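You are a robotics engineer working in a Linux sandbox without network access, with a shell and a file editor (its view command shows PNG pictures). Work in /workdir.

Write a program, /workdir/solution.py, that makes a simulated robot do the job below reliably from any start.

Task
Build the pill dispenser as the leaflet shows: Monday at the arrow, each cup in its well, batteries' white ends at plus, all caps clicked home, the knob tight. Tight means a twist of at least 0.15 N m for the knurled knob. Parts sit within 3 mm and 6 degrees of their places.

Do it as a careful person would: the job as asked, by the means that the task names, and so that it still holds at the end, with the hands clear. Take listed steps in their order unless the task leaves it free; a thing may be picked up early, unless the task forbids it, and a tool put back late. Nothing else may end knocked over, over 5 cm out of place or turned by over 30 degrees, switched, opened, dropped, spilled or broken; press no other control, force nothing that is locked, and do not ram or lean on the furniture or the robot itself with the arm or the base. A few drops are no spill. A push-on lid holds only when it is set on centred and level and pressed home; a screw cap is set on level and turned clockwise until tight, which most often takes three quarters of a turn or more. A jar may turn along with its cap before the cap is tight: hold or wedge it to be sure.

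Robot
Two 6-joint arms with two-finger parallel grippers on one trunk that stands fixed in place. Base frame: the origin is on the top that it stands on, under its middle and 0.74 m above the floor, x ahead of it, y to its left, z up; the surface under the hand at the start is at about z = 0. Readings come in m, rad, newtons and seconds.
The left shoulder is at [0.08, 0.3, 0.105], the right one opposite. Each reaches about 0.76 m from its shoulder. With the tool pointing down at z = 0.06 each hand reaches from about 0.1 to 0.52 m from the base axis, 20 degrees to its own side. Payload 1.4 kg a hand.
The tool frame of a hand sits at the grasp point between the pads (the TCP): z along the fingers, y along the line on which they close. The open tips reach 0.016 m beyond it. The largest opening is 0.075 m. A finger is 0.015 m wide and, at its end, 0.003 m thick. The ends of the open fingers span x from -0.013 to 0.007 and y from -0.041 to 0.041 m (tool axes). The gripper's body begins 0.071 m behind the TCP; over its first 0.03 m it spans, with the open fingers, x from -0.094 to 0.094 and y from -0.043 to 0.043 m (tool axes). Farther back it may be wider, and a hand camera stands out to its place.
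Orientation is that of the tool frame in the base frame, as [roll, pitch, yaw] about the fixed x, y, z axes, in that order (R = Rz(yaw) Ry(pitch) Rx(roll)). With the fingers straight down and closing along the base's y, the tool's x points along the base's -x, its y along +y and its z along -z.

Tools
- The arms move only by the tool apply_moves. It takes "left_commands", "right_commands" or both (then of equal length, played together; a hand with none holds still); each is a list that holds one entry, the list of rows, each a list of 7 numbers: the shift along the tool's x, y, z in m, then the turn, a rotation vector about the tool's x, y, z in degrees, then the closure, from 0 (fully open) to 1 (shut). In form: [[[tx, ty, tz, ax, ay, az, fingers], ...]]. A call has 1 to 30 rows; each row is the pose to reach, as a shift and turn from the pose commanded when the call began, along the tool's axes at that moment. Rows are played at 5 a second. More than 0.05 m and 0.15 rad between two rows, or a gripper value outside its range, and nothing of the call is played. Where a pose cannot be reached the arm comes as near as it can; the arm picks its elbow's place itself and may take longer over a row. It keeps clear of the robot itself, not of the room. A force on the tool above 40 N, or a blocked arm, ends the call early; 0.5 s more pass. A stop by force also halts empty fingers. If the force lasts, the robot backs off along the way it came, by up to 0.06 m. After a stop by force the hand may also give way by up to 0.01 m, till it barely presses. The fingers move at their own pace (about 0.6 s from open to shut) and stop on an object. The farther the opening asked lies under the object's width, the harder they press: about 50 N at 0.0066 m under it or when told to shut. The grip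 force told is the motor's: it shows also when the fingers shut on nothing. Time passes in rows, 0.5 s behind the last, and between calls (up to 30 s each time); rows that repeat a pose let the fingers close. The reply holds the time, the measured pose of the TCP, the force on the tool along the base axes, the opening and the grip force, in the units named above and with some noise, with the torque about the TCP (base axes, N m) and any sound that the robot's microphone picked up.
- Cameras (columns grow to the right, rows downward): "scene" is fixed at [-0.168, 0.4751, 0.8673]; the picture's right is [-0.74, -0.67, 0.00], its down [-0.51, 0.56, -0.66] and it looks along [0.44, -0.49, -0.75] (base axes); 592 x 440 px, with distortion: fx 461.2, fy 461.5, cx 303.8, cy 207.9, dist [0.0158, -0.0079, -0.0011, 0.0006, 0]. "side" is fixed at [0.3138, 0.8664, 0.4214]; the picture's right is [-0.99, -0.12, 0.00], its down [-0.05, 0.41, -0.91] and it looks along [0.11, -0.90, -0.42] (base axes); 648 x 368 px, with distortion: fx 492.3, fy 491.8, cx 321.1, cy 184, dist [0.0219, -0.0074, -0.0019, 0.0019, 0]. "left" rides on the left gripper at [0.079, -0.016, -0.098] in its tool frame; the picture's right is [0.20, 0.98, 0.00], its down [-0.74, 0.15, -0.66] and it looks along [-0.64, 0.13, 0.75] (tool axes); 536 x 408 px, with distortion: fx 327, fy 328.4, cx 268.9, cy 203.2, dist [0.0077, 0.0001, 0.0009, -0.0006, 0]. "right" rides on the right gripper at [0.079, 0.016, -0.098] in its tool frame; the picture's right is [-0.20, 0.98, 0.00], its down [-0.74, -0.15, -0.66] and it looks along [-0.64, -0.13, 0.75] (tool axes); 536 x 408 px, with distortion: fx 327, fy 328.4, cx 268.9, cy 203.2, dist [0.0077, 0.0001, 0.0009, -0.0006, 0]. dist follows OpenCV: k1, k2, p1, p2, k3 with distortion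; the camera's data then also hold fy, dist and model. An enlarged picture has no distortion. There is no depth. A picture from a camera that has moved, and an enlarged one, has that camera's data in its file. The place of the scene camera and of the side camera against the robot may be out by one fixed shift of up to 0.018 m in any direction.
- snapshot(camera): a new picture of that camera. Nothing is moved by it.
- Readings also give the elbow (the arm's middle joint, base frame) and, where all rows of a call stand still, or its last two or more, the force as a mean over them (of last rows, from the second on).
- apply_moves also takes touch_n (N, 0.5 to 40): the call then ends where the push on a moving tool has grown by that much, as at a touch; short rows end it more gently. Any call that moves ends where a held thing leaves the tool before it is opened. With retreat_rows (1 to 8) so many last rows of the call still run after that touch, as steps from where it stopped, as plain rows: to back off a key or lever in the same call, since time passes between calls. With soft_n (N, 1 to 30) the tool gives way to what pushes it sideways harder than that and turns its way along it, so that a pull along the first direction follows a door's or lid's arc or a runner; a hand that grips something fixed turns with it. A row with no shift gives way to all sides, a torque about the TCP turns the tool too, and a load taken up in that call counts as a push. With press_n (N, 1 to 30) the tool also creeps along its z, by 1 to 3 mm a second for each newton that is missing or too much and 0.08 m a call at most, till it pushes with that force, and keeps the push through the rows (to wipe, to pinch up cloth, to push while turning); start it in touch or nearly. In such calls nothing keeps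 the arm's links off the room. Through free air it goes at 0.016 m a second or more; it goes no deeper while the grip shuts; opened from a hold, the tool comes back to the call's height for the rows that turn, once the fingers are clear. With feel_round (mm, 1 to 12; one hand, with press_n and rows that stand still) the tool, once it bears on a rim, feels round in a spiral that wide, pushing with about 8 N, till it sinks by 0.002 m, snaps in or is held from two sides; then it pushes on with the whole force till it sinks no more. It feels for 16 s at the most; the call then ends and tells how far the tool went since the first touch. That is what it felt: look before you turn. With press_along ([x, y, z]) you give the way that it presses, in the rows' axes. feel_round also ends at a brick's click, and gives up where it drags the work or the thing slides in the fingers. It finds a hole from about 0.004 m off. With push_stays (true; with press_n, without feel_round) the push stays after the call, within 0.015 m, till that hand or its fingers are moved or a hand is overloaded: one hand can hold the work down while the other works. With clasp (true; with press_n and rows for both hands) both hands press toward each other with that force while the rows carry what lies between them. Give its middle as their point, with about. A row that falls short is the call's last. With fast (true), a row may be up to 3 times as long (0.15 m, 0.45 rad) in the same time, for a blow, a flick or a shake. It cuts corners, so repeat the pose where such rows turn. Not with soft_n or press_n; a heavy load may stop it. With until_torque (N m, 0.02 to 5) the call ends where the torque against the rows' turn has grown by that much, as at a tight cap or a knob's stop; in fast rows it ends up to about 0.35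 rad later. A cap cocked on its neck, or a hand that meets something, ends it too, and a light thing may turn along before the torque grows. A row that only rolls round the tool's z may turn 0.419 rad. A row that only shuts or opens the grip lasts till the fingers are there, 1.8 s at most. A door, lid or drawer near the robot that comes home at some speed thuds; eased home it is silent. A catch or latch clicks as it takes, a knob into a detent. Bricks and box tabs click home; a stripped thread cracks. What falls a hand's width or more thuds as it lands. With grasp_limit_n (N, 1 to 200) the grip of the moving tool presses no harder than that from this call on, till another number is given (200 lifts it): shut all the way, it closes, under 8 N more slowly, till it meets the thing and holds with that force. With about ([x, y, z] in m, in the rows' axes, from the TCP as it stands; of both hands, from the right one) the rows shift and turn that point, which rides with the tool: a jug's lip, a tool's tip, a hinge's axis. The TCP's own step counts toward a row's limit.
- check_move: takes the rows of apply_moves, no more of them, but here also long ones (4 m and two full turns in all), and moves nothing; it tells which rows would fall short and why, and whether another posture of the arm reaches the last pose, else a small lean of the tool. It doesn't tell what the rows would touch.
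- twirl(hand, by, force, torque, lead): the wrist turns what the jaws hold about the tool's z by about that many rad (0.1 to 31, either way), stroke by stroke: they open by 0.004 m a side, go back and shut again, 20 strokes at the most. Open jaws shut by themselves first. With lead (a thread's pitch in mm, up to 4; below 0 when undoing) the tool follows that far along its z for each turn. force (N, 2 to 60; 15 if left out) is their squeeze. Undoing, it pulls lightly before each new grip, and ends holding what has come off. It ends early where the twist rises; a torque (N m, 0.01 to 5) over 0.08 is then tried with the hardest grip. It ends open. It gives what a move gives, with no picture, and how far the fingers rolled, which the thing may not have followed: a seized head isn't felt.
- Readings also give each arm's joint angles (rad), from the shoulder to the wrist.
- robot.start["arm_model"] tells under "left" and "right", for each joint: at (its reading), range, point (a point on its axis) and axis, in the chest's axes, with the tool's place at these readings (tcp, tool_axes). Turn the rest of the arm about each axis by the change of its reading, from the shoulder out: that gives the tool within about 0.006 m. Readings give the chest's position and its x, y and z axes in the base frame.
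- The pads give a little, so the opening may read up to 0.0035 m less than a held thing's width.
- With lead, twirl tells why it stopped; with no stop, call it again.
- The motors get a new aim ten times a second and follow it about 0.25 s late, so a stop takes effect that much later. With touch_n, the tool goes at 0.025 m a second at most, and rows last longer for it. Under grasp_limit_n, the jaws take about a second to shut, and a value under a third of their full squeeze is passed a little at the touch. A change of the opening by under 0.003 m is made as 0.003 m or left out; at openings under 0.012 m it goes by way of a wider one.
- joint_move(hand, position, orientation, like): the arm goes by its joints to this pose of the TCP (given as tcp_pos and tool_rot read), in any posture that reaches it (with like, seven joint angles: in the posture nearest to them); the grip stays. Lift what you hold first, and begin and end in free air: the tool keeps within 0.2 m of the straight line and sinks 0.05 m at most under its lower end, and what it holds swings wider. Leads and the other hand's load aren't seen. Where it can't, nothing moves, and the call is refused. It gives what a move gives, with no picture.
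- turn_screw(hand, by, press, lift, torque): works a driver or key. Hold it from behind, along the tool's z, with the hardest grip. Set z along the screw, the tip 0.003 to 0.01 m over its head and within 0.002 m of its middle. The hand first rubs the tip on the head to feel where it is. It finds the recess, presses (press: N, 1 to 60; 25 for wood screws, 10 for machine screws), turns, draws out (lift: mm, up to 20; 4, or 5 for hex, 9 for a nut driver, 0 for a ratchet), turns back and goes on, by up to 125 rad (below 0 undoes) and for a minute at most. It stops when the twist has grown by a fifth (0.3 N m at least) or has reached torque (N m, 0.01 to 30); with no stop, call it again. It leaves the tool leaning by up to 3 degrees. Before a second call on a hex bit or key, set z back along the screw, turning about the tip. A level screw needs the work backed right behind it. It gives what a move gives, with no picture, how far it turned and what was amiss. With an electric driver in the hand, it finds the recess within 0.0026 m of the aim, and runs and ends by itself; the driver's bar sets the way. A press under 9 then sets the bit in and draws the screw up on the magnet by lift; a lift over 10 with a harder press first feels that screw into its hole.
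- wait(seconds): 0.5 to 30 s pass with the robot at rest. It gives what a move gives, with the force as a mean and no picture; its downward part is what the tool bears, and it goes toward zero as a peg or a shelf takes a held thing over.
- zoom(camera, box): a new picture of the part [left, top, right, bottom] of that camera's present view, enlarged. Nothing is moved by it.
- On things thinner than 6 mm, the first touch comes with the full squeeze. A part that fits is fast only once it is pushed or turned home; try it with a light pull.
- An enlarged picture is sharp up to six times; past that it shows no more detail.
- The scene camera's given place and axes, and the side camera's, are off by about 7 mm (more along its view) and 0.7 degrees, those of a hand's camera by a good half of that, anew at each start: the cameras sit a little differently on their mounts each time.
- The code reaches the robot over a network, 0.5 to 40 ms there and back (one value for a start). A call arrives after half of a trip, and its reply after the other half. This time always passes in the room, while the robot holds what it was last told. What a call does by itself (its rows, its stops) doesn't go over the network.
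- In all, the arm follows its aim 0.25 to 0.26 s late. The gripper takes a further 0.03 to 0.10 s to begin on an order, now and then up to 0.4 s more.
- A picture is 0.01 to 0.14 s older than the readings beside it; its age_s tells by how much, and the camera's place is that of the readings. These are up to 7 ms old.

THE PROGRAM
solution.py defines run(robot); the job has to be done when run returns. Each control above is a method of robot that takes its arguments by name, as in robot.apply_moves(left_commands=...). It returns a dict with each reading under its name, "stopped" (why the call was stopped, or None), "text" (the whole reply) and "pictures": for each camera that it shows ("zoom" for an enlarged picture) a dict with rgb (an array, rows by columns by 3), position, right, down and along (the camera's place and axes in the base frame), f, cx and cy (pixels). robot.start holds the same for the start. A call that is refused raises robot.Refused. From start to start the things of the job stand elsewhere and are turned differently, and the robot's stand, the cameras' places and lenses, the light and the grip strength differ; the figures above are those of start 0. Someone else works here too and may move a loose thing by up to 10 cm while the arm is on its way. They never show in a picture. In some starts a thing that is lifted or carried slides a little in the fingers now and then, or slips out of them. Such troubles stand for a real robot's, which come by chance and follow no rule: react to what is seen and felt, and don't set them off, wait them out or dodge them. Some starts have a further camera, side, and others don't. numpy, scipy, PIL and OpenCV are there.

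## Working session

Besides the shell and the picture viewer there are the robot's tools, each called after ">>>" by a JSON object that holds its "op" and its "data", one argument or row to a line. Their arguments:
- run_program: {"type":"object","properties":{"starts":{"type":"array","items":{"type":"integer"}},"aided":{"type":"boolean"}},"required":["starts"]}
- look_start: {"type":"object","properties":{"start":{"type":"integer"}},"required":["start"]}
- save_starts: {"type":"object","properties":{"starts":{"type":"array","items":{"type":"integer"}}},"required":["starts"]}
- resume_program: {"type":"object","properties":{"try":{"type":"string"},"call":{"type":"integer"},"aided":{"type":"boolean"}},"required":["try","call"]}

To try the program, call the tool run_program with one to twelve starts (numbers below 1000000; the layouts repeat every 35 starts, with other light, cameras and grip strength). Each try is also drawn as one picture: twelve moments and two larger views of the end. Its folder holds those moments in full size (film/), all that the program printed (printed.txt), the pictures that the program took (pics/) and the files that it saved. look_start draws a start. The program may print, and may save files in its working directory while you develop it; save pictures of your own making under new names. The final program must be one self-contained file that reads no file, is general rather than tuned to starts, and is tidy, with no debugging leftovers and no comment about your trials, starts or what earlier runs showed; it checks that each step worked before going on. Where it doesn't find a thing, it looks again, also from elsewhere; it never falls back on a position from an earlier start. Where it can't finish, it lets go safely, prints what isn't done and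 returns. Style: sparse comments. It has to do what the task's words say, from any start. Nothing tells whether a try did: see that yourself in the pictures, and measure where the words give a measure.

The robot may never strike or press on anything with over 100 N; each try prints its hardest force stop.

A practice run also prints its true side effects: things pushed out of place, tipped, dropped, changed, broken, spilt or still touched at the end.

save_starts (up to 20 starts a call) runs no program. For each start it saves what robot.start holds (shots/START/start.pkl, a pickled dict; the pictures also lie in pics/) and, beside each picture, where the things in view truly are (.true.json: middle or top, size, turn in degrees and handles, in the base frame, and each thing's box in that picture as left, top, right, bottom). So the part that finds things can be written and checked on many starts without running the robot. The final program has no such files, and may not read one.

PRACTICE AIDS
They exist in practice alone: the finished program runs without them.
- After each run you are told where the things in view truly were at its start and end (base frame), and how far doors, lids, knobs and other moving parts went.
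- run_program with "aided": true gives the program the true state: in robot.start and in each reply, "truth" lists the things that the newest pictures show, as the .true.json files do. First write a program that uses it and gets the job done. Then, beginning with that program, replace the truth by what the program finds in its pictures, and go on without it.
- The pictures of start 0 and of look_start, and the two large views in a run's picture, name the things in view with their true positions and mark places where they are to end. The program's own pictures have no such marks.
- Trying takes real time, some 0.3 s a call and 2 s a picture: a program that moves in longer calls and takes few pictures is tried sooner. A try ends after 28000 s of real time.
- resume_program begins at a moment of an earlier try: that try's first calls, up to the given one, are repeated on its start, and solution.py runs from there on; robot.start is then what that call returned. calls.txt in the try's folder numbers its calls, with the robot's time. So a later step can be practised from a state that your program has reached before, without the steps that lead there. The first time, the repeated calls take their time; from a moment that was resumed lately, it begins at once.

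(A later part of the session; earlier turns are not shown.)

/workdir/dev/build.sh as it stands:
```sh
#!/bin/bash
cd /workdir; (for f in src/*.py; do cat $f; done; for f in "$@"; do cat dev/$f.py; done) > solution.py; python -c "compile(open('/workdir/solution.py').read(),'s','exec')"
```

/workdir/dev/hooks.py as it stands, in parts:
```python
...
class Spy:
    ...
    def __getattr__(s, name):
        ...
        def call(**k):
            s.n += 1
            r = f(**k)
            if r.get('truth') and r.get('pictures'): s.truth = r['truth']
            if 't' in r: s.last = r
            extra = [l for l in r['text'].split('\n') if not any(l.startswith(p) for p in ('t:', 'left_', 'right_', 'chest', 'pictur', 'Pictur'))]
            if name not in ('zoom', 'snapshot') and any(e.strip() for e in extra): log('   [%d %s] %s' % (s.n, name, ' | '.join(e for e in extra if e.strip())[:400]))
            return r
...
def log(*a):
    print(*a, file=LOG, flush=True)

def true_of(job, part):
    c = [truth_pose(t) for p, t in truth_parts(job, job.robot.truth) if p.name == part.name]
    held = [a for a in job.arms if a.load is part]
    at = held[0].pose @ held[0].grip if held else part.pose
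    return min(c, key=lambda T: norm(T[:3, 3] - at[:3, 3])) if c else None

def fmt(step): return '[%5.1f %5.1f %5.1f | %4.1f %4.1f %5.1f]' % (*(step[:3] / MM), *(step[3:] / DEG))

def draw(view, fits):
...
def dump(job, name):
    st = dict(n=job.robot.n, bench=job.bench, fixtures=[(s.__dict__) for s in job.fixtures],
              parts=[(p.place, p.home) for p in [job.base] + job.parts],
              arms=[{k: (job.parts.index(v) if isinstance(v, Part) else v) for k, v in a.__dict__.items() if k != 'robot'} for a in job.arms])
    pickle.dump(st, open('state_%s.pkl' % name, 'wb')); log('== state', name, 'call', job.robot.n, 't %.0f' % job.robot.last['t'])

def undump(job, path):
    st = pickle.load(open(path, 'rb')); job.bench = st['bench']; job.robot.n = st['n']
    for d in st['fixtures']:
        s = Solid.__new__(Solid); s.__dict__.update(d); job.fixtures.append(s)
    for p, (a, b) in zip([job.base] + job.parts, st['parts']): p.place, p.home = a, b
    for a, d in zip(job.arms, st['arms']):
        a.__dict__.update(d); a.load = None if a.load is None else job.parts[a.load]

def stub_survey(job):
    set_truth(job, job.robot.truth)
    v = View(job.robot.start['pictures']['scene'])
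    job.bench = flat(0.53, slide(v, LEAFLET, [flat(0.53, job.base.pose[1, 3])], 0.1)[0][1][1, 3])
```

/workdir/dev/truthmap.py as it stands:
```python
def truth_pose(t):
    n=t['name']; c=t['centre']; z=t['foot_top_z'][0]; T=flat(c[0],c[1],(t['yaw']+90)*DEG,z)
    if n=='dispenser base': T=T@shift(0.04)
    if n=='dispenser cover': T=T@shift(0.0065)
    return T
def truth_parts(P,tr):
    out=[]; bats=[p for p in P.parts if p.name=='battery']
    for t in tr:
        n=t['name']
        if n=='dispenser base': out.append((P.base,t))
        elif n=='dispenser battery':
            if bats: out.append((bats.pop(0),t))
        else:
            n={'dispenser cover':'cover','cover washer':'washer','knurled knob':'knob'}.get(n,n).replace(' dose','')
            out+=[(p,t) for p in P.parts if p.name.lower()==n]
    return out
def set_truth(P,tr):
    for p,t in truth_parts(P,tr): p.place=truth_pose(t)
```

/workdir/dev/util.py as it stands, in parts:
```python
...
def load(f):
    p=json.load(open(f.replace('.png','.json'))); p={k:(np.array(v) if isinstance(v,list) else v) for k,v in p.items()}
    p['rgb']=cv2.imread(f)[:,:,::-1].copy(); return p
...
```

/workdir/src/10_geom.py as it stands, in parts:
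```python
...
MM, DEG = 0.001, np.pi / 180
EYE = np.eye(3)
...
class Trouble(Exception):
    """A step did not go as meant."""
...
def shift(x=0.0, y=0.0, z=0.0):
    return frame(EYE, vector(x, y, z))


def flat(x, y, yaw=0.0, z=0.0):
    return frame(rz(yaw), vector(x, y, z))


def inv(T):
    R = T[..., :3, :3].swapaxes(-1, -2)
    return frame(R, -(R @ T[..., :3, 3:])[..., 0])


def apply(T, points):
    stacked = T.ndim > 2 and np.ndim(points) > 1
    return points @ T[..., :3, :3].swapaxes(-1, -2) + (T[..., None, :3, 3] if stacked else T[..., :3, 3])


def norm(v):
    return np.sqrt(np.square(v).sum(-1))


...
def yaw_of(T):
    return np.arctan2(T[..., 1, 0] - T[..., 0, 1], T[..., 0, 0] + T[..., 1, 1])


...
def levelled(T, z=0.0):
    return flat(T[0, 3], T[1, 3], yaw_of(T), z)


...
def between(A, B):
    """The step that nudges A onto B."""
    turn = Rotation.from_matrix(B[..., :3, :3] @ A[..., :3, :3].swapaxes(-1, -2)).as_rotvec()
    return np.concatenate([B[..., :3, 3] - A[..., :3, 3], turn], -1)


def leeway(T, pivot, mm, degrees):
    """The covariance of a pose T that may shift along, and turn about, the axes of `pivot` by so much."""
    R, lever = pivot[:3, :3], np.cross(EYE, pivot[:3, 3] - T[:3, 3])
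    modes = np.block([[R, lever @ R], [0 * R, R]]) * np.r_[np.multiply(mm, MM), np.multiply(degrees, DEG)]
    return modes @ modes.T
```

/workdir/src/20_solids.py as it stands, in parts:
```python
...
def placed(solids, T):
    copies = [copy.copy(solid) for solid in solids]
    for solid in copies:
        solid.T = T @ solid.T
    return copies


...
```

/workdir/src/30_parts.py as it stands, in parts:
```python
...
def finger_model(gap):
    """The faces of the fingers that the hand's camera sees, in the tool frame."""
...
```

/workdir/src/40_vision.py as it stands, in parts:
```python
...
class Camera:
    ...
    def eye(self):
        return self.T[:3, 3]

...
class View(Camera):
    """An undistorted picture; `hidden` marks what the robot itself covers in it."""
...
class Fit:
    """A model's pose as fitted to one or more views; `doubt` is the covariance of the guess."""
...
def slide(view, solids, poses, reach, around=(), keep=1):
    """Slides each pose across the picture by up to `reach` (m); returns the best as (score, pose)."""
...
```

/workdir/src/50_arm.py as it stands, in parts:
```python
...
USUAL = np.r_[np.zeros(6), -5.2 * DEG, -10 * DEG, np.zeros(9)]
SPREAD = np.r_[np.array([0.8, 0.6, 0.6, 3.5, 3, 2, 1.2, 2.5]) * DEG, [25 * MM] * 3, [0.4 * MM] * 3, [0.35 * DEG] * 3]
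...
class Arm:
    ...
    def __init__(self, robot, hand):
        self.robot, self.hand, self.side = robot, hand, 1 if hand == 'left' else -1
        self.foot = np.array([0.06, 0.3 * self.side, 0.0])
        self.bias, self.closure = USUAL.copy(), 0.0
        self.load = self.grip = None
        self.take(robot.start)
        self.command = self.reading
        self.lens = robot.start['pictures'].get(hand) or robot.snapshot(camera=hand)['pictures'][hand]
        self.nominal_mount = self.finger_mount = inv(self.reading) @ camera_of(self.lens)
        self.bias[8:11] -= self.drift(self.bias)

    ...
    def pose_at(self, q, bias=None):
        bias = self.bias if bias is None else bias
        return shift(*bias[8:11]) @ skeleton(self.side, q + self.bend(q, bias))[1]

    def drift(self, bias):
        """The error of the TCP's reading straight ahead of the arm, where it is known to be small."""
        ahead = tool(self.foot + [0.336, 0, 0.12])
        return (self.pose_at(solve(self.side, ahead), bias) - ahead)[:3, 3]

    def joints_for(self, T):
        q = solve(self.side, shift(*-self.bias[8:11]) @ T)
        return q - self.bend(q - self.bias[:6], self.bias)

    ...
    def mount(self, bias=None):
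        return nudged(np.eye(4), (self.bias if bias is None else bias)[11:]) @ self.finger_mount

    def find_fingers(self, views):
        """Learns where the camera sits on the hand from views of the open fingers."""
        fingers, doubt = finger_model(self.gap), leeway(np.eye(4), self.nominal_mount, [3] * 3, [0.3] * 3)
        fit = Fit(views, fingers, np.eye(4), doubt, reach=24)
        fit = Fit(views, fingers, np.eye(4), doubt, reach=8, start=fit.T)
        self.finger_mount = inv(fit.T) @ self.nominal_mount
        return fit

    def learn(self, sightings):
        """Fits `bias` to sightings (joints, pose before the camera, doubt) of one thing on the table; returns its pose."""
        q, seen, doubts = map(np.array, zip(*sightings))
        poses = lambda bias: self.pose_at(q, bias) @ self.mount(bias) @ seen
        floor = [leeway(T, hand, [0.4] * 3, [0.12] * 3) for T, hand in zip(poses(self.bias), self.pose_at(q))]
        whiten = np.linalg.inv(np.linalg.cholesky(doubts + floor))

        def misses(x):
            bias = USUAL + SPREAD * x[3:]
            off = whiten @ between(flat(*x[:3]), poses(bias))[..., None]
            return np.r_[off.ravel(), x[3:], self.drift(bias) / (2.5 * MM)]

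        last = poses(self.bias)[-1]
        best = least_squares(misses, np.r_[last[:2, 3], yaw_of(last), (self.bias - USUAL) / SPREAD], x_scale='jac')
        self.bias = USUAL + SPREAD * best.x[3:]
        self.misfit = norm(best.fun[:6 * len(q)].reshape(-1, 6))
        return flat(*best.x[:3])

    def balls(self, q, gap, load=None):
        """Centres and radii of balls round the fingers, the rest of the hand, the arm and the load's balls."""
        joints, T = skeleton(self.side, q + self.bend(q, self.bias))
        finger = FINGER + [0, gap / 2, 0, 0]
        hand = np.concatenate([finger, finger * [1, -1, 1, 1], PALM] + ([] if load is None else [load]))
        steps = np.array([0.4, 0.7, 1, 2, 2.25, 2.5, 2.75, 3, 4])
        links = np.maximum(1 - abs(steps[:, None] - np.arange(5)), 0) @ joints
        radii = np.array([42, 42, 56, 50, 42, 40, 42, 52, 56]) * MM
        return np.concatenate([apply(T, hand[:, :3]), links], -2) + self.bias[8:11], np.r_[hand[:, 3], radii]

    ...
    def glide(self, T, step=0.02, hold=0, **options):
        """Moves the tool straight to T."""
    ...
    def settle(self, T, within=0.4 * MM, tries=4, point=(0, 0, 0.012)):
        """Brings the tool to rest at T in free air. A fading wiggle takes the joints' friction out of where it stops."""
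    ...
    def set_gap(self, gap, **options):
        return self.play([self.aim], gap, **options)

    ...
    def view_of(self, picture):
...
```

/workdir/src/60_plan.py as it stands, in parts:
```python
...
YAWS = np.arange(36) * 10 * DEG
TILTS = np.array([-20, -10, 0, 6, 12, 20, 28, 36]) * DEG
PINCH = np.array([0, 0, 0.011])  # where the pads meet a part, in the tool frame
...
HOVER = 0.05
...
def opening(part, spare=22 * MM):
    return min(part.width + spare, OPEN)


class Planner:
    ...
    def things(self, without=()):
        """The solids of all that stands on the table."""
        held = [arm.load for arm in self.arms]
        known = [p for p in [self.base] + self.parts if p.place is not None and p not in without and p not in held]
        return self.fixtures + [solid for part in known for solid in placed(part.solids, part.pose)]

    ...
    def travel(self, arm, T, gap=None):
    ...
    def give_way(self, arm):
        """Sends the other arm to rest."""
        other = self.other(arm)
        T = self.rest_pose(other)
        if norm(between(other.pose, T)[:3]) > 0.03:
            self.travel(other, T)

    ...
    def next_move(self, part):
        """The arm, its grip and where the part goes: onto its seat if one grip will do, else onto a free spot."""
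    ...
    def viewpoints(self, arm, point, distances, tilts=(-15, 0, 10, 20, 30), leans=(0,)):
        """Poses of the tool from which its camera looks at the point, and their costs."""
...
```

View /workdir/v/a.png

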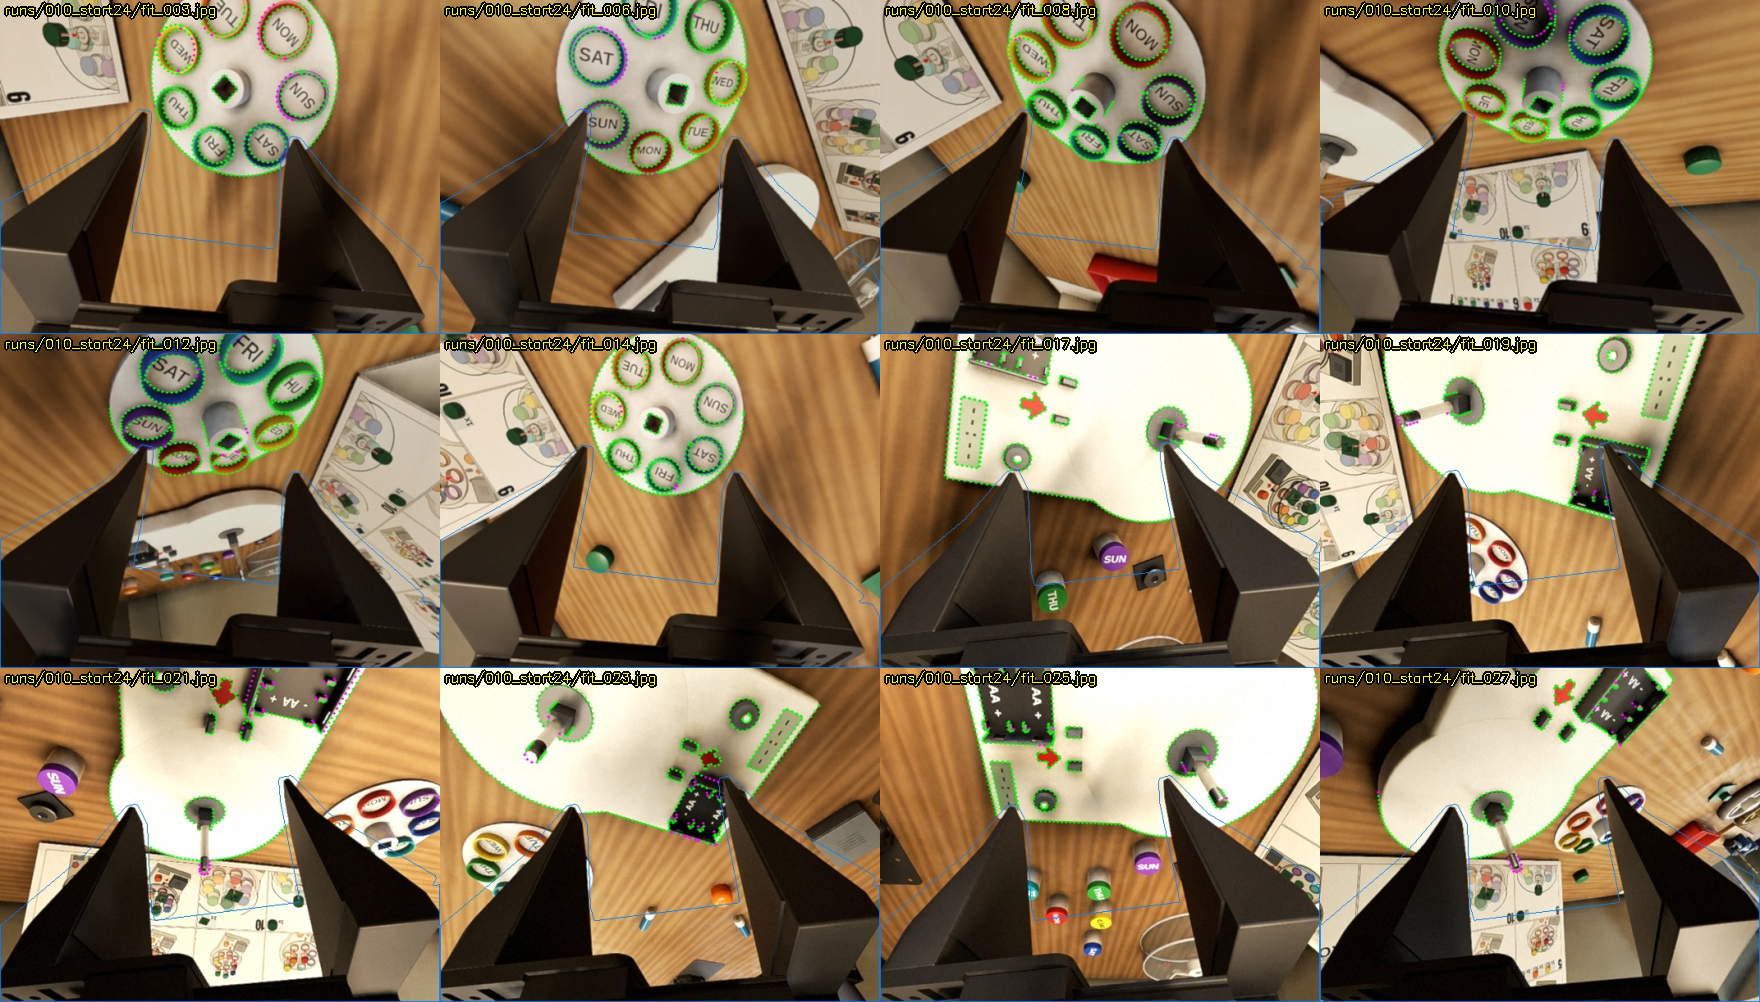

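```bash
cd /workdir; python - <<'E'
f='/workdir/src/50_arm.py'; s=open(f).read()
a=s.index("    def learn(self, sightings):"); b=s.index("    def balls(self")
s=s[:a]+s[b:]
open(f,'w').write(s)
f='/workdir/src/60_plan.py'; s=open(f).read()
s=s.replace("TILTS = np.array([-20, -10, 0, 6, 12, 20, 28, 36]) * DEG","TILTS = np.array([-36, -28, -20, -10, 0, 6, 12, 20, 28, 36, 44, 52]) * DEG")
open(f,'w').write(s)
f='/workdir/dev/hooks.py'; s=open(f).read()
s=s.replace("'chest', 'pictur', 'Pictur'))]","'chest', 'pictur', 'Pictur')) and 'joints allow' not in l]")
s=s.replace("st = dict(n=job.robot.n,","st = dict(n=job.robot.n, sightings=job.sightings, marks=job.marks,")
s=s.replace("job.bench = st['bench'];","job.bench = st['bench']; job.sightings, job.marks = st['sightings'], st['marks'];")
open(f,'w').write(s)
E
cat > src/70_watch.py <<'E'
# ---------------------------------------------------------------- looking

class Watcher(Planner):
    """Keeps the places of things, and the arms' errors, up to date from pictures."""

    def __init__(self, robot):
        super().__init__(robot)
        self.marks = []  # (name, pose) of a large part for each spell in which it stood still
        self.sightings = []  # (arm, mark, joint angles, pose before the camera, doubt)

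    def scenery(self, arm, part):
        """What may hide a part from this arm's camera."""
        held = [] if arm.load in (None, part) else placed(arm.load.solids, arm.pose @ arm.grip)
        return self.things([part]) + held

    def learn(self):
        """Fits the arms' errors and the marks' poses to all sightings; returns how badly each one fits."""
        who, marks, q, seen, doubts = map(np.array, zip(*self.sightings))
        whiten = np.linalg.inv(np.linalg.cholesky(doubts))

        def misses(x):
            poses, drifts = np.empty_like(seen), []
            for k, arm in enumerate(self.arms):
                bias = USUAL + SPREAD * x[17 * k:17 * k + 17]
                poses[who == k] = arm.pose_at(q[who == k], bias) @ arm.mount(bias) @ seen[who == k]
                drifts += list(arm.drift(bias) / (2.5 * MM))
            off = whiten @ between(flat(*x[34:].reshape(-1, 3)[marks].T), poses)[..., None]
            return np.r_[off.ravel(), x[:34], drifts]

        start = [(arm.bias - USUAL) / SPREAD for arm in self.arms] + [np.r_[T[:2, 3], yaw_of(T)] for _, T in self.marks]
        best = least_squares(misses, np.concatenate(start), method='lm', x_scale='jac', max_nfev=600)
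        for k, arm in enumerate(self.arms):
            arm.bias = USUAL + SPREAD * best.x[17 * k:17 * k + 17]
        self.marks = [(name, flat(*x)) for (name, _), x in zip(self.marks, best.x[34:].reshape(-1, 3))]
        return norm(best.fun[:6 * len(q)].reshape(-1, 6))

    def note(self, arm, view, part, fit):
        """Takes a fit of a large part as a sighting; one that doesn't agree with the earlier ones starts a new spell."""
        spells = [k for k, (name, _) in enumerate(self.marks) if name == part.name]
        doubt = fit.doubt + leeway(fit.T, view.hand, [0.4] * 3, [0.12] * 3)
        before = [a.bias for a in self.arms]
        for mark in spells[-1:] + [len(self.marks)]:
            marks = list(self.marks)
            self.marks += [(part.name, levelled(fit.T))] * (mark == len(marks))
            self.sightings.append((self.arms.index(arm), mark, view.q, inv(view.T) @ fit.T, doubt))
            self.misfit = self.learn()
            if self.misfit.max() < 6:
                part.place = self.marks[mark][1]
                return True
            self.sightings.pop()
            self.marks, self.arms[0].bias, self.arms[1].bias = marks, *before
        return False

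    def calibrate(self, arm, mark, count):
        """Learns the errors of the arm's readings from several views of one large part."""
        self.give_way(arm)
        visited = []
        for _ in range(count + 4):
            T, cost = self.viewpoints(arm, apply(mark.pose, mark.corners.mean(0)), (0.22, 0.28, 0.35, 0.45), leans=(-20, 0, 20))
            if visited:
                apart = norm((arm.joints_for(T)[:, None] - visited) * [1, 1, 1, 1.5, 2, 0.7]).min(1)
                cost = cost - 2 * np.minimum(apart, 1.2)
            self.travel(arm, T[cost.argmin()])
            picture = arm.view().picture
            visited.append(arm.q)
            if len(arm.finger_views) < 5:
                arm.find_fingers(picture)
            view = arm.view_of(picture)
            fit = self.relocate(arm, view, mark, 0.07 if len(visited) < 3 else 0.03)
            count -= fit.score > 0.5 and self.note(arm, view, mark, fit)
            if not count:
                return
        raise Trouble('the ' + mark.name + ' is not seen well enough')

    def relocate(self, arm, view, part, reach):
        around = self.scenery(arm, part)
        turns = np.array([0, -8, 8]) * DEG
        best = None
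        for _, T in slide(view, part.solids, part.pose @ flat(0, 0, turns), reach, around, 2):
            doubt = leeway(T, view.T, [2] * 3, [5] * 3) + leeway(T, T, [20, 20, 10], [1, 1, 10])
            fit = Fit([view], part.solids, T, doubt, around, 14)
            fit = Fit([view], part.solids, T, doubt, around, 8, fit.T)
            if best is None or fit.score > best.score:
                best = fit
        return best

    def refit(self, arm, views, part, guess, mm, degrees):
        """Fits a part that stands on the table or in its seat, as far off its guessed place as that."""
        around, view = self.scenery(arm, part), views[0]
        doubt = leeway(guess, view.hand, [0.6] * 3, [0.25] * 3) + leeway(guess, guess, [mm, mm, 0.2], [0.1, 0.1, degrees])
        start = guess
        if mm > 2:
            turns = np.array([0, -1, 1])[:3 if degrees > 3 else 1] * degrees * DEG
            start = (slide(view, part.solids, guess @ flat(0, 0, turns), 2.5 * mm * MM, around) or [(0, guess)])[0][1]
        fit = Fit(views, part.solids, guess, doubt, around, 12, start)
        return Fit(views, part.solids, guess, doubt, around, 6, fit.T)

    def refit_grip(self, arm, views, mm=0.3, degrees=0.3):
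        """Fits the held part in the hand."""
        part, hand = arm.load, views[0].hand
        guess, pinch = hand @ arm.grip, hand @ shift(*PINCH)
        doubt = leeway(guess, pinch, [mm, 0.3, mm], [0.3, degrees, 0.3]) + leeway(guess, guess, [0] * 3, [0, 0, degrees])
        around = self.scenery(arm, part)
        fit = Fit(views, part.solids, guess, doubt, around, 12)
        return Fit(views, part.solids, guess, doubt, around, 6, fit.T)
E
rm src/70_job.py
python - <<'E'
f='/workdir/src/50_arm.py'; s=open(f).read()
a=s.index("    def find_fingers"); b=s.index("    def balls(self")
s=s[:a]+'''    def find_fingers(self, picture):
        """Learns where the camera sits on the hand from the open fingers in its pictures."""
        self.finger_views.append(View(picture, self.nominal_mount))
        fingers, doubt = finger_model(self.gap), leeway(np.eye(4), self.nominal_mount, [3] * 3, [0.3] * 3)
        fit = Fit(self.finger_views, fingers, np.eye(4), doubt, reach=24)
        fit = Fit(self.finger_views, fingers, np.eye(4), doubt, reach=8, start=fit.T)
        self.finger_mount = inv(fit.T) @ self.nominal_mount

'''+s[b:]
s=s.replace("        self.load = self.grip = None\n","        self.load = self.grip = None\n        self.finger_views = []\n")
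open(f,'w').write(s)
f='/workdir/dev/hooks.py'; s=open(f).read()
s=s.replace("if k != 'robot'}","if k not in ('robot', 'finger_views')}")
open(f,'w').write(s)
E
cat > dev/x2.py <<'E'

def snap(job, view, fits, tag):
    cv2.imwrite('fit_%03d_%s.jpg' % (job.robot.n, tag.replace(' ', '')), draw(view, fits))

def around_pts(T, part, m): return apply(T, np.concatenate([part.corners + d for d in np.r_[EYE, -EYE] * m]))

def force(job, arm): return np.array(job.robot.last[arm.hand + '_force'])

def x_take(job, arm, part, G):
    gap = opening(part); job.give_way(arm)
    job.travel(arm, shift(z=HOVER) @ part.pose @ G, gap)
    view = arm.view(around_pts(part.pose, part, 0.015))
    fit = job.refit(arm, [view], part, part.pose, 6, 5 if part.turns else 0.01); snap(job, view, [fit], part.name)
    log(' hover fit %.2f n %d' % (fit.score, fit.count), fmt(between(part.pose, fit.T)))
    pose = fit.T; part.place = levelled(pose, part.rest); pose = levelled(pose, pose[2, 3])
    T = pose @ G
    arm.glide(shift(z=0.014) @ T); log(' settle', arm.settle(shift(z=0.014) @ T, 0.6 * MM, 2) / MM)
    arm.glide(shift(*(arm.pose_at(arm.aim)[:3, 3] - arm.pose[:3, 3]) * [1, 1, 0]) @ T, step=0.005)
    log(' down', fmt(between(T, arm.pose)))
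    view = arm.view(around_pts(pose, part, 0.008))
    fit = job.refit(arm, [view], part, pose, 1.5, 1 if part.turns else 0.01); snap(job, view, [fit], part.name)
    log(' low fit %.2f n %d' % (fit.score, fit.count), fmt(between(pose, fit.T))); pose = fit.T
    before = arm.pose
    r = arm.set_gap(0, grasp_limit_n=part.squeeze)
    log(' closed gap %.1f force %.1f' % (arm.gap / MM, r[arm.hand + '_gripper_force']), 'hand moved', fmt(between(before, arm.pose)))
    view = arm.view(around_pts(pose, part, 0.008))
    fit = job.refit(arm, [view], part, pose, 1.5, 2 if part.turns else 0.01); snap(job, view, [fit], part.name)
    arm.load, arm.grip = part, inv(view.hand) @ fit.T
    log(' closed fit %.2f n %d' % (fit.score, fit.count), fmt(between(pose, fit.T)), 'grip vs plan', fmt(between(inv(G), arm.grip)))
    arm.glide(shift(z=HOVER + part.rest) @ T, step=0.012)
    x_check(job, arm, 'lifted')

def x_check(job, arm, tag):
    part = arm.load
    view = arm.view(around_pts(arm.pose @ arm.grip, part, 0.008))
    fit = job.refit_grip(arm, [view], 1.0, 1.5); snap(job, view, [fit], part.name)
    t = [t for p, t in truth_parts(job, job.robot.truth) if p.name == part.name]
    log(' %s fit %.2f n %d' % (tag, fit.score, fit.count), fmt(between(arm.grip, inv(view.hand) @ fit.T)), 'gap %.1f' % (arm.gap / MM), 'true tilt', [x.get('tilt') for x in t])

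def x_rel(job, part, tag):
    a, b = true_of(job, part), true_of(job, part.host)
    if a is not None and b is not None: log('  TRUE %s' % tag, fmt(between(part.seat, inv(b) @ a)))

def x_host(job, arm, part, target, mm):
    host = part.host
    views = [arm.view(), arm.view(np.r_[around_pts(host.pose @ target, part, 0.02), around_pts(arm.pose @ arm.grip, part, 0.005)])]
    fit = job.refit(arm, views, host, host.pose, mm, 1.5 if host is job.base else 3)
    g = job.refit_grip(arm, views[1:], 0.4, 0.5)
    for v, k in zip(views, 'ab'): snap(job, v, [fit, g], part.name + k)
    log(' host fit %.2f n %d' % (fit.score, fit.count), fmt(between(host.pose, fit.T)), 'grip %.2f n %d' % (g.score, g.count), fmt(between(arm.grip, inv(views[0].hand) @ g.T)))
    log('  seen rel', fmt(between(target, inv(fit.T) @ arm.pose @ arm.grip)), 'with refit', fmt(between(target, inv(fit.T) @ g.T))); x_rel(job, part, 'rel')
    if host is job.base: host.place = levelled(fit.T)
    else: host.place = levelled(inv(job.base.pose) @ fit.T, host.place[2, 3])
    return fit.T

def x_put(job, arm, part, target):
    job.travel(arm, shift(z=HOVER) @ target @ inv(arm.grip))
    arm.glide(target @ inv(arm.grip), step=0.008)
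    arm.set_gap(opening(part)); part.place = levelled(arm.pose @ arm.grip, part.rest); arm.load = None
    arm.glide(shift(z=HOVER) @ arm.pose)

def x_seat(job, arm, part, target):
    job.travel(arm, shift(z=part.lift + 6 * MM) @ part.host.pose @ target @ inv(arm.grip))
    H = x_host(job, arm, part, target, 4)
    at = lambda z: shift(z=z) @ H @ target @ inv(arm.grip)
    foot = arm.grip[:3, 3]
    if part.name in ('cup wheel', 'cover'):
        log(' settle high', arm.settle(at(part.lift), 0.8 * MM, 2, foot) / MM)
    else:
        arm.glide(at(part.entry + 0.012))
        log(' settle', arm.settle(at(part.entry + 0.012), 0.4 * MM, 3, foot) / MM)
    trim = (arm.pose_at(arm.aim)[:3, 3] - at(0)[:3, 3]) * [1, 1, 0]
    arm.glide(shift(*trim) @ at(part.entry + 0.003), step=0.003 if part.lift < 0.08 else 0.008)
    H2 = x_host(job, arm, part, target, 1.5)
    z = part.entry + 0.003
    while z > -0.02:
        z -= 0.002
        arm.glide(shift(*trim) @ at(z), step=0.003)
        rel = between(target, inv(H2) @ arm.pose @ arm.grip)
        log('   cmd %.1f' % (z / MM), fmt(rel), 'F', force(job, arm), 'gap %.1f' % (arm.gap / MM))
        if rel[2] - z > (0.013 if part.name in ('alarm lens', 'battery hatch', 'window lid') else 0.006) or arm.cut_short: break
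    x_host(job, arm, part, target, 1.5)
    arm.glide(shift(*trim) @ at(rel[2] - 0.001))
    arm.set_gap(opening(part, 8 * MM)); arm.load = None
    part.place, part.home = target, True
    arm.glide(at(part.lift), step=0.01)
    view = arm.view(around_pts(part.pose, part, 0.02))
    fit = job.refit(arm, [view], part, H2 @ target, 1.5, 2 if part.turns else 0.01); snap(job, view, [fit], part.name + 'done')
    log(' done fit %.2f' % fit.score, fmt(between(target, inv(H2) @ fit.T))); x_rel(job, part, 'done')

def x_part(job, part):
    for k in range(3):
        arm, G, target, final = job.next_move(part)
        log('##', part.name, arm.hand, 'tilt %.0f' % (np.arcsin(-G[2, 0]) / DEG), 'final', final, 'call', job.robot.n, 'real %.0f' % (time.time() - T0))
        x_take(job, arm, part, G)
        if final: return x_seat(job, arm, part, target)
        x_put(job, arm, part, target)

T0 = time.time()
def run(robot):
    robot = Spy(robot); job = Watcher(robot)
    if RESUME: undump(job, RESUME)
    else:
        stub_survey(job); true = job.base.pose
        for arm in job.arms:
            job.calibrate(arm, job.base, 6)
        for arm in job.arms: log('bias', arm.bias[:8] / DEG, arm.bias[8:14] / MM, arm.bias[14:] / DEG)
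        log('mark error', fmt(between(true, job.base.pose)), job.misfit, len(job.marks))
        dump(job, 'cal')
    for k, part in enumerate(job.parts[:UPTO]):
        if part.home: continue
        if part.place is None: part.place = true_of(job, part)
        x_part(job, part); dump(job, str(k))
RESUME = None; UPTO = 7
E
dev/build.sh hooks x2
```

```text
(no output)
```

>>> {"op": "run_program", "data": {
  "starts": [24,12],
  "aided": true
}}

```text
start 24: the program crashed; ended at 84 s after 38 calls; force stops 0; side effects: pd cell0 is still touched; picture: runs/011_start24/film.png
truly, at the start (base frame, m): dispenser base middle [0.36, -0.18, 0.05], turned -90.0 degrees; monday dose cup middle [0.278, -0.426, 0.016], turned 95.0 degrees; tuesday dose cup middle [0.143, -0.417, 0.016], turned -151.0 degrees; wednesday dose cup middle [0.341, -0.437, 0.016], turned 107.0 degrees; thursday dose cup middle [0.334, -0.367, 0.016], turned -72.0 degrees; friday dose cup middle [0.243, -0.37, 0.016], turned -1.0 degrees; saturday dose cup middle [0.332, -0.525, 0.016], turned -103.0 degrees; sunday dose cup middle [0.387, -0.314, 0.016], turned 7.0 degrees; cup wheel middle [0.415, 0.045, 0.015], turned -50.0 degrees; dispenser cover middle [0.503, -0.544, 0.029], turned -12.0 degrees; cover washer middle [0.456, -0.347, 0.013], turned -62.0 degrees; dispenser battery middle [0.236, 0.09, 0.007], turned -86.0 degrees; dispenser battery middle [0.087, 0.054, 0.007], turned -41.0 degrees; battery hatch middle [0.088, -0.158, 0.011], turned -19.0 degrees; alarm lens middle [0.162, -0.009, 0.012], turned 93.0 degrees; window lid middle [0.273, 0.289, 0.012], turned 116.0 degrees
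truly, at the end (base frame, m): dispenser base middle [0.277, -0.155, 0.05], turned -87.0 degrees; monday dose cup middle [0.278, -0.426, 0.016], turned 95.0 degrees; tuesday dose cup middle [0.143, -0.417, 0.016], turned -151.0 degrees; wednesday dose cup middle [0.341, -0.437, 0.016], turned 107.0 degrees; thursday dose cup middle [0.334, -0.367, 0.016], turned -72.0 degrees; friday dose cup middle [0.243, -0.37, 0.016], turned -1.0 degrees; saturday dose cup middle [0.332, -0.525, 0.016], turned -103.0 degrees; sunday dose cup middle [0.387, -0.314, 0.016], turned 7.0 degrees; cup wheel middle [0.415, 0.045, 0.015], turned -50.0 degrees; dispenser cover middle [0.503, -0.544, 0.029], turned -12.0 degrees; cover washer middle [0.456, -0.347, 0.013], turned -62.0 degrees; dispenser battery middle [0.233, 0.095, 0.048], turned -86.0 degrees; dispenser battery middle [0.087, 0.054, 0.007], turned -41.0 degrees; battery hatch middle [0.088, -0.158, 0.011], turned -19.0 degrees; alarm lens middle [0.162, -0.009, 0.012], turned 93.0 degrees; window lid middle [0.273, 0.289, 0.012], turned 116.0 degrees
Traceback (most recent call last):
  File "solution.py", line 1282, in run
    x_part(job, part); dump(job, str(k))
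    ~~~~~~^^^^^^^^^^^
  File "solution.py", line 1265, in x_part
    if final: return x_seat(job, arm, part, target)
                     ~~~~~~^^^^^^^^^^^^^^^^^^^^^^^^
  File "solution.py", line 1232, in x_seat
    job.travel(arm, shift(z=part.lift + 6 * MM) @ part.host.pose @ target @ inv(arm.grip))
    ~~~~~~~~~~^^^^^^^^^^^^^^^^^^^^^^^^^^^^^^^^^^^^^^^^^^^^^^^^^^^^^^^^^^^^^^^^^^^^^^^^^^^^
  File "solution.py", line 905, in travel
    for corner in self.route(arm, arm.joints_for(T), max(arm.gap, gap or 0)):
                  ~~~~~~~~~~^^^^^^^^^^^^^^^^^^^^^^^^^^^^^^^^^^^^^^^^^^^^^^^^
  File "solution.py", line 901, in route
    raise Trouble('no clear way')
<run_path>.Trouble: no clear way

start 12: the program ran to its end; ended at 332 s after 272 calls; force stops 0; side effects: none; picture: runs/011_start12/film.png
truly, at the start (base frame, m): dispenser base middle [0.36, 0.12, 0.05], turned -90.0 degrees; monday dose cup middle [0.257, -0.16, 0.016], turned 179.0 degrees; tuesday dose cup middle [0.189, -0.035, 0.016], turned 132.0 degrees; wednesday dose cup middle [0.095, -0.056, 0.016], turned 127.0 degrees; thursday dose cup middle [0.356, -0.078, 0.016], turned -105.0 degrees; friday dose cup middle [0.302, -0.1, 0.016], turned -92.0 degrees; saturday dose cup middle [0.313, -0.162, 0.016], turned -101.0 degrees; sunday dose cup middle [0.319, -0.011, 0.016], turned -120.0 degrees; cup wheel middle [0.393, 0.354, 0.015], turned -173.0 degrees; dispenser cover middle [0.467, -0.248, 0.029], turned -21.0 degrees; cover washer middle [0.444, -0.064, 0.013], turned -88.0 degrees; dispenser battery middle [0.253, -0.04, 0.007], turned 56.0 degrees; dispenser battery middle [0.298, 0.535, 0.007], turned 42.0 degrees; battery hatch middle [0.125, 0.503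, 0.011], turned 22.0 degrees; alarm lens middle [0.156, 0.392, 0.012], turned 89.0 degrees; window lid middle [0.134, 0.184, 0.012], turned 52.0 degrees
truly, at the end (base frame, m): dispenser base middle [0.36, 0.12, 0.05], turned -90.0 degrees; monday dose cup middle [0.257, -0.16, 0.016], turned 179.0 degrees; tuesday dose cup middle [0.366, 0.075, 0.05], turned 170.0 degrees; wednesday dose cup middle [0.414, 0.066, 0.05], turned -149.0 degrees; thursday dose cup middle [0.356, -0.078, 0.016], turned -105.0 degrees; friday dose cup middle [0.302, -0.1, 0.016], turned -92.0 degrees; saturday dose cup middle [0.313, -0.162, 0.016], turned -101.0 degrees; sunday dose cup middle [0.386, -0.021, 0.016], turned -125.0 degrees; cup wheel middle [0.4, 0.12, 0.045], turned -89.0 degrees; dispenser cover middle [0.467, -0.248, 0.029], turned -21.0 degrees; cover washer middle [0.444, -0.064, 0.013], turned -88.0 degrees; dispenser battery middle [0.279, 0.156, 0.042], turned -89.0 degrees; dispenser battery middle [0.25, 0.156, 0.042], turned -90.0 degrees; battery hatch middle [0.264, 0.156, 0.041], turned -89.0 degrees; alarm lens middle [0.278, 0.07, 0.041], turned 60.0 degrees; window lid middle [0.134, 0.184, 0.012], turned 52.0 degrees
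```

```bash
cd /workdir; cat runs/011_start12/log.txt | cut -c1-190 | head -130
```

```text
bias [ -1.86   0.54  -0.1   -5.68  -3.79  -1.52  -4.71 -10.1 ] [-23.2   -1.67   6.13   0.22  -0.33  -0.03] [0.13 0.2  0.24]
bias [-0.29  0.    0.14 -0.6   0.39 -1.57 -4.76 -8.33] [-3.68  3.81  0.46  0.03  0.01  0.09] [ 0.22  0.17 -0.06]
mark error [  1.9   0.8   0.0 |  0.0  0.0   0.2] [1.66 2.01 1.78 1.67 1.62 2.08 1.48 1.4  2.06 1.53 1.24 1.44] 1
== state cal call 26 t 64
## battery left tilt 6 final True call 26 real 85
 hover fit 0.56 n 138 [  3.2   0.7   0.3 | -0.0  0.0   0.4]
 settle [-0.53  0.14  0.73]
 down [  0.9  -1.2   5.6 | -0.7 -0.4   0.2]
 low fit 0.25 n 180 [ -0.3  -0.1  -0.2 | -0.1  0.0   0.3]
 closed gap 13.5 force 8.6 hand moved [ -0.2  -0.2  -0.0 |  0.2 -0.2  -0.1]
 closed fit 0.19 n 95 [  1.2  -0.9  -0.1 | -0.1  0.0  -0.7] grip vs plan [  1.1   0.2   5.6 | -0.6 -0.2   0.6]
 lifted fit 0.35 n 94 [  0.9  -0.1  -0.5 |  0.0 -1.0  -0.1] gap 13.4 true tilt [2, 0]
 host fit 0.81 n 750 [  0.1   0.6  -0.5 | -0.1  0.2   0.1] grip 0.53 n 55 [  0.7  -0.1   0.5 |  0.0 -0.1  -0.1]
  seen rel [  0.5  -1.1  46.5 |  0.6 -0.2  -0.1] with refit [  0.4  -0.5  46.1 |  0.5 -0.2   0.0]
  TRUE rel [ -0.5   0.0  46.9 |  0.0  0.0   0.0]
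 settle [-0.32  0.4   1.06]
 host fit 0.79 n 700 [ -0.2  -0.7  -0.4 | -0.1  0.2  -0.1] grip 0.34 n 59 [ -0.0  -0.2   0.0 |  0.0 -0.0  -0.2]
  seen rel [  1.0  -0.2  17.9 | -0.2 -0.4   0.1] with refit [  0.7  -0.2  17.9 | -0.2 -0.4   0.2]
  TRUE rel [  0.5   1.0  18.9 |  0.0  0.0   0.0]
   cmd 13.4 [  1.5  -0.6  17.1 | -0.4 -0.5   0.1] F [ 1.3 -1.9  1.9] gap 13.4
   cmd 11.4 [  1.5  -0.3  15.1 | -0.4 -0.6   0.1] F [ 0.3 -0.1  1.5] gap 13.4
   cmd 9.4 [  1.0  -0.8  13.7 | -0.4 -0.6  -0.0] F [-1.7  1.9  1.3] gap 13.4
   cmd 7.4 [  1.9  -1.0  11.6 | -0.4 -0.6   0.1] F [-0.3 -0.3  1. ] gap 13.4
   cmd 5.4 [  1.8  -0.6   9.7 | -0.4 -0.6   0.1] F [0.4 0.3 1.3] gap 13.4
   cmd 3.4 [  1.7  -0.3   8.0 | -0.4 -0.6   0.1] F [0.2 0.4 1.1] gap 13.4
   cmd 1.4 [  1.4  -0.6   5.7 | -0.6 -0.6   0.1] F [-1.5  0.1  1.6] gap 13.5
   cmd -0.6 [  1.2  -0.8   5.2 | -0.6 -0.5   0.1] F [-0.2 -0.3  2.7] gap 13.4
   cmd -2.6 [  1.2  -0.8   4.3 | -0.7 -0.5   0.1] F [ 0.6 -1.4  5.2] gap 13.4
 host fit 0.79 n 703 [  0.3   0.6  -0.3 | -0.0  0.2  -0.0] grip 0.55 n 52 [  0.0  -0.3  -0.0 | -0.0 -0.0  -0.4]
  seen rel [  1.0  -1.5   4.4 | -0.7 -0.6   0.1] with refit [  0.6  -1.5   4.4 | -0.7 -0.5   0.5]
  TRUE rel [  0.5   0.0   4.9 |  0.0  0.0   0.0]
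 done fit 0.42 [  0.6  -3.9   0.6 | -0.1 -0.0  -0.0]
  TRUE done [  0.5   0.0   4.9 |  0.0  0.0   0.0]
== state 0 call 63 t 111
## battery left tilt 12 final True call 63 real 154
 hover fit 0.50 n 143 [ -1.6   3.4   1.3 |  0.1 -0.1   0.9]
 settle [-0.48  0.28  0.74]
 down [  1.5   0.5   4.9 |  0.2 -0.3   0.0]
 low fit 0.38 n 188 [ -0.2  -0.7   0.8 | -0.0  0.0  -0.2]
 closed gap 13.2 force 15.7 hand moved [ -0.7  -0.6  -3.5 |  0.2 -0.2  -0.0]
 closed fit 0.39 n 87 [ -0.3  -0.2   0.1 | -0.1  0.1  -0.2] grip vs plan [  2.1  -0.3   0.0 |  0.1  0.4   0.5]
 lifted fit 0.63 n 87 [  0.5  -0.0  -0.6 | -0.0  0.7  -0.1] gap 13.2 true tilt [1, 2]
 host fit 0.78 n 601 [ -0.8  -1.0  -0.6 |  0.0  0.3  -0.2] grip 0.36 n 49 [  0.2   0.0   0.1 | -0.0 -0.2  -0.0]
  seen rel [  2.8  -0.2  46.3 |  0.1 -0.8   0.4] with refit [  2.8  -0.0  46.2 | -0.0 -0.8   0.4]
  TRUE rel [  2.5  -1.0  44.9 |  0.0  0.0   0.0]
 settle [-0.77  0.17  0.49]
 host fit 0.71 n 542 [  0.4   0.1  -0.3 |  0.0  0.2   0.0] grip 0.35 n 54 [  0.1   0.2  -0.1 |  0.0 -0.1   0.2]
  seen rel [  0.7  -0.5  17.9 | -0.1 -0.2   0.1] with refit [  0.9  -0.3  18.0 | -0.2 -0.2  -0.1]
  TRUE rel [  0.5  -1.0  16.9 |  0.0  0.0   0.0]
   cmd 13.4 [  1.1  -1.1  16.8 | -0.3 -0.3   0.0] F [-0.1  0.8  1.2] gap 13.2
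   cmd 11.4 [  1.1  -0.5  15.1 | -0.3 -0.3   0.2] F [-0.9  0.1  2. ] gap 13.2
   cmd 9.4 [  1.0  -0.2  13.0 | -0.2 -0.3   0.2] F [-0.9 -0.3  1.5] gap 13.2
   cmd 7.4 [  0.7  -0.2  10.9 | -0.2 -0.3   0.2] F [0.5 0.2 1.4] gap 13.2
   cmd 5.4 [  0.8  -0.1   8.8 | -0.2 -0.3   0.2] F [0.6 0.  0.6] gap 13.2
   cmd 3.4 [  0.2   0.5   7.3 | -0.0 -0.1   0.1] F [ 0.4 -1.2  2.5] gap 13.2
   cmd 1.4 [  0.1   0.2   6.8 | -0.2 -0.1   0.1] F [-0.2 -0.6  4. ] gap 13.2
   cmd -0.6 [ -0.0  -0.1   6.1 | -0.1 -0.2   0.0] F [ 0.6 -0.4  3.1] gap 13.2
 host fit 0.69 n 518 [  0.1  -0.6  -0.3 |  0.1  0.3   0.2] grip 0.47 n 41 [ -0.1   0.2  -0.1 |  0.0  0.1   0.0]
  seen rel [  0.3   0.7   6.1 | -0.1 -0.3  -0.1] with refit [  0.5   0.6   6.3 | -0.1 -0.3  -0.1]
  TRUE rel [  0.5   0.0   4.9 |  0.0  0.0   0.0]
 done fit 0.33 [  1.4  -0.1   0.1 | -0.0 -0.0   0.4]
  TRUE done [  0.5   0.0   4.9 |  0.0  0.0   0.0]
== state 1 call 97 t 149
## alarm lens left tilt 6 final True call 97 real 215
 hover fit 0.61 n 67 [  0.5   0.1   0.5 | -0.0  0.0   0.0]
 settle [0.56 0.28 0.2 ]
 down [  1.6   0.7   2.5 | -0.0 -0.1  -0.2]
 low fit 0.28 n 104 [  0.6   0.5   0.2 | -0.0 -0.0   0.0]
 closed gap 27.8 force 22.6 hand moved [ -0.4  -0.2  -0.6 |  0.0 -0.2   0.2]
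 closed fit 0.18 n 41 [  0.3   0.8   0.0 |  0.0 -0.0   0.0] grip vs plan [  1.2   0.2   1.4 |  0.0  0.1  -0.2]
 lifted fit 0.37 n 41 [ -0.0   0.1  -0.2 | -0.0 -0.0   0.0] gap 27.7 true tilt [0]
 host fit 0.79 n 593 [  0.5   0.2  -0.6 | -0.1  0.2   0.1] grip 0.29 n 26 [ -0.1  -0.0  -0.1 |  0.0 -0.0  -0.0]
  seen rel [ -2.1   1.7  46.5 |  0.0 -0.2  -0.3] with refit [ -2.1   1.6  46.5 |  0.0 -0.2  -0.3]
  TRUE rel [ -4.0   2.0  47.0 |  0.0  0.0 150.0]
 settle [ 0.47  0.29 -1.02]
 host fit 0.77 n 555 [ -0.1   0.6  -0.6 |  0.0  0.3   0.1] grip 0.42 n 30 [ -0.1  -0.0  -0.0 |  0.0 -0.0  -0.0]
  seen rel [  1.2  -1.6  14.5 | -0.5 -0.6   0.0] with refit [  1.3  -1.6  14.5 | -0.5 -0.6   0.0]
  TRUE rel [  0.0  -1.0  16.0 |  0.0  0.0 150.0]
   cmd 7.1 [  1.0  -1.9  12.6 | -0.6 -0.6   0.0] F [0.1 0.  1.2] gap 27.7
   cmd 5.1 [  1.1  -1.9  10.9 | -0.6 -0.6   0.0] F [-0.2 -0.8  0.8] gap 27.7
   cmd 3.1 [  0.9  -1.4   7.9 | -0.5 -0.5   0.0] F [ 1.5 -1.2  0.9] gap 27.7
   cmd 1.1 [  0.7  -1.5   6.5 | -0.6 -0.6   0.0] F [ 0.9 -1.2  0.2] gap 27.7
   cmd -0.9 [  0.9  -1.6   5.2 | -0.6 -0.6   0.0] F [-0.3  0.3  2.4] gap 27.7
   cmd -2.9 [  0.9  -1.7   3.4 | -0.6 -0.6   0.0] F [-0.6  0.5  2. ] gap 27.7
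   cmd -4.9 [  1.2  -1.5   1.0 | -0.5 -0.7   0.0] F [-0.2  0.9  1.4] gap 27.7
   cmd -6.9 [  1.2  -2.0  -0.5 | -0.5 -0.7   0.0] F [-0.1  0.   2.1] gap 27.7
   cmd -8.9 [  1.4  -1.7  -0.5 | -0.5 -0.7   0.0] F [ 0.8 -1.8  4.9] gap 27.7
   cmd -10.9 [  1.5  -1.8  -0.6 | -0.5 -0.8   0.2] F [ 1.5 -1.7  5.8] gap 27.7
   cmd -12.9 [  1.5  -1.8  -0.6 | -0.5 -0.8   0.2] F [ 0.4 -1.5  6.8] gap 27.7
   cmd -14.9 [  1.6  -1.9  -0.6 | -0.6 -0.7   0.1] F [ 2.5 -2.3  8.8] gap 27.7
 host fit 0.77 n 563 [  0.1   0.3  -1.0 |  0.0  0.4   0.0] grip 0.49 n 27 [ -0.1  -0.0  -0.0 |  0.0 -0.0   0.0]
  seen rel [  1.8  -1.4  -0.2 | -0.5 -0.8   0.1] with refit [  1.8  -1.4  -0.2 | -0.6 -0.8   0.1]
  TRUE rel [  0.0   0.0   1.0 |  0.0  0.0 150.0]
 done fit 0.53 [  0.9  -0.3  -0.1 | -0.0 -0.0   0.0]
  TRUE done [  0.0   0.0   1.0 |  0.0  0.0 150.0]
== state 2 call 136 t 190
## battery hatch left tilt -0 final True call 136 real 277
 hover fit 0.65 n 180 [ -0.9   1.1   1.7 |  0.1  0.1   0.5]
 settle [0.36 0.41 0.39]
 down [  0.6   1.9   2.7 |  0.3 -0.0   0.1]
 low fit 0.51 n 220 [ -0.2   0.8   0.6 | -0.1  0.2  -0.0]
 closed gap 56.6 force 22.2 hand moved [  0.3  -0.7  -0.9 |  0.1 -0.3  -0.0]
 closed fit 0.59 n 153 [ -0.4   0.3   0.0 | -0.1  0.3   0.1] grip vs plan [  2.0   0.1   1.1 |  0.1  0.7   0.1]
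 lifted fit 0.69 n 154 [  0.3  -0.1  -0.1 | -0.1  0.5   0.0] gap 56.6 true tilt [0]
 host fit 0.75 n 330 [ -0.3  -0.3  -0.3 |  0.0  0.0  -0.2] grip 0.75 n 125 [ -0.1  -0.2  -0.0 |  0.1 -0.1   0.1]
  seen rel [ -1.7   1.0  46.0 | -0.0  0.0   0.0] with refit [ -1.9   0.9  46.1 | -0.1  0.1  -0.1]
  TRUE rel [ -2.0   1.0  46.0 |  0.0  0.0   0.0]
 settle [-0.52  0.08  0.46]
 host fit 0.79 n 269 [  0.3   0.5  -0.3 | -0.0  0.2   0.0] grip 0.73 n 125 [ -0.1  -0.2  -0.1 |  0.1 -0.2   0.1]
  seen rel [  1.2  -0.7  20.5 | -0.1 -0.6   0.1] with refit [  1.0  -0.8  20.5 | -0.3 -0.5   0.0]
  TRUE rel [  1.0  -1.0  20.0 |  0.0  0.0   0.0]
   cmd 15.5 [  1.1  -1.1  18.2 | -0.2 -0.6   0.1] F [ 0.5 -0.5  2. ] gap 56.6
   cmd 13.5 [  1.8  -1.9  17.2 | -0.4 -0.7   0.2] F [-0.2 -0.7  1.1] gap 56.6
   cmd 11.5 [  1.8  -1.7  15.3 | -0.4 -0.7   0.2] F [-0.2 -0.1  2.4] gap 56.6
   cmd 9.5 [  1.9  -1.8  15.2 | -0.4 -0.7   0.2] F [ 0.5 -1.3  4. ] gap 56.6
   cmd 7.5 [  1.9  -1.8  15.2 | -0.4 -0.8   0.2] F [ 0.4 -1.2  5.5] gap 56.6
   cmd 5.5 [  1.9  -1.9  15.0 | -0.4 -0.8   0.2] F [ 2.1 -3.4  6.9] gap 56.6
   cmd 3.5 [  2.1  -2.1  15.0 | -0.5 -0.9   0.2] F [ 2.6 -3.   8.8] gap 56.6
   cmd 1.5 [  2.1  -2.0  14.9 | -0.5 -1.0   0.2] F [ 1.5 -2.5  9.8] gap 56.6
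 host fit 0.79 n 262 [  0.2  -0.5  -0.5 |  0.0  0.2  -0.0] grip 0.69 n 122 [ -0.1  -0.1  -0.0 |  0.1  0.1   0.1]
  seen rel [  2.1  -1.7  15.4 | -0.6 -1.1   0.2] with refit [  2.1  -1.8  15.5 | -0.5 -1.0   0.0]
  TRUE rel [  2.0  -2.0  15.0 |  0.0  0.0   0.0]
 done fit 0.47 [  0.6  -1.3   0.1 | -0.0  0.0   0.5]
  TRUE done [  0.0   0.0   3.0 |  0.0  0.0   1.0]
== state 3 call 171 t 229
## cup wheel left tilt 20 final True call 171 real 343
 hover fit 0.81 n 671 [  0.4   1.9  -0.4 |  0.1  0.4   0.2]
 settle [ 0.2   0.06 -1.23]
 down [  1.7   0.5   4.9 |  0.0 -0.5   0.1]
 low fit 0.71 n 761 [ -0.3   0.7   0.0 |  0.1  0.4  -0.0]
```

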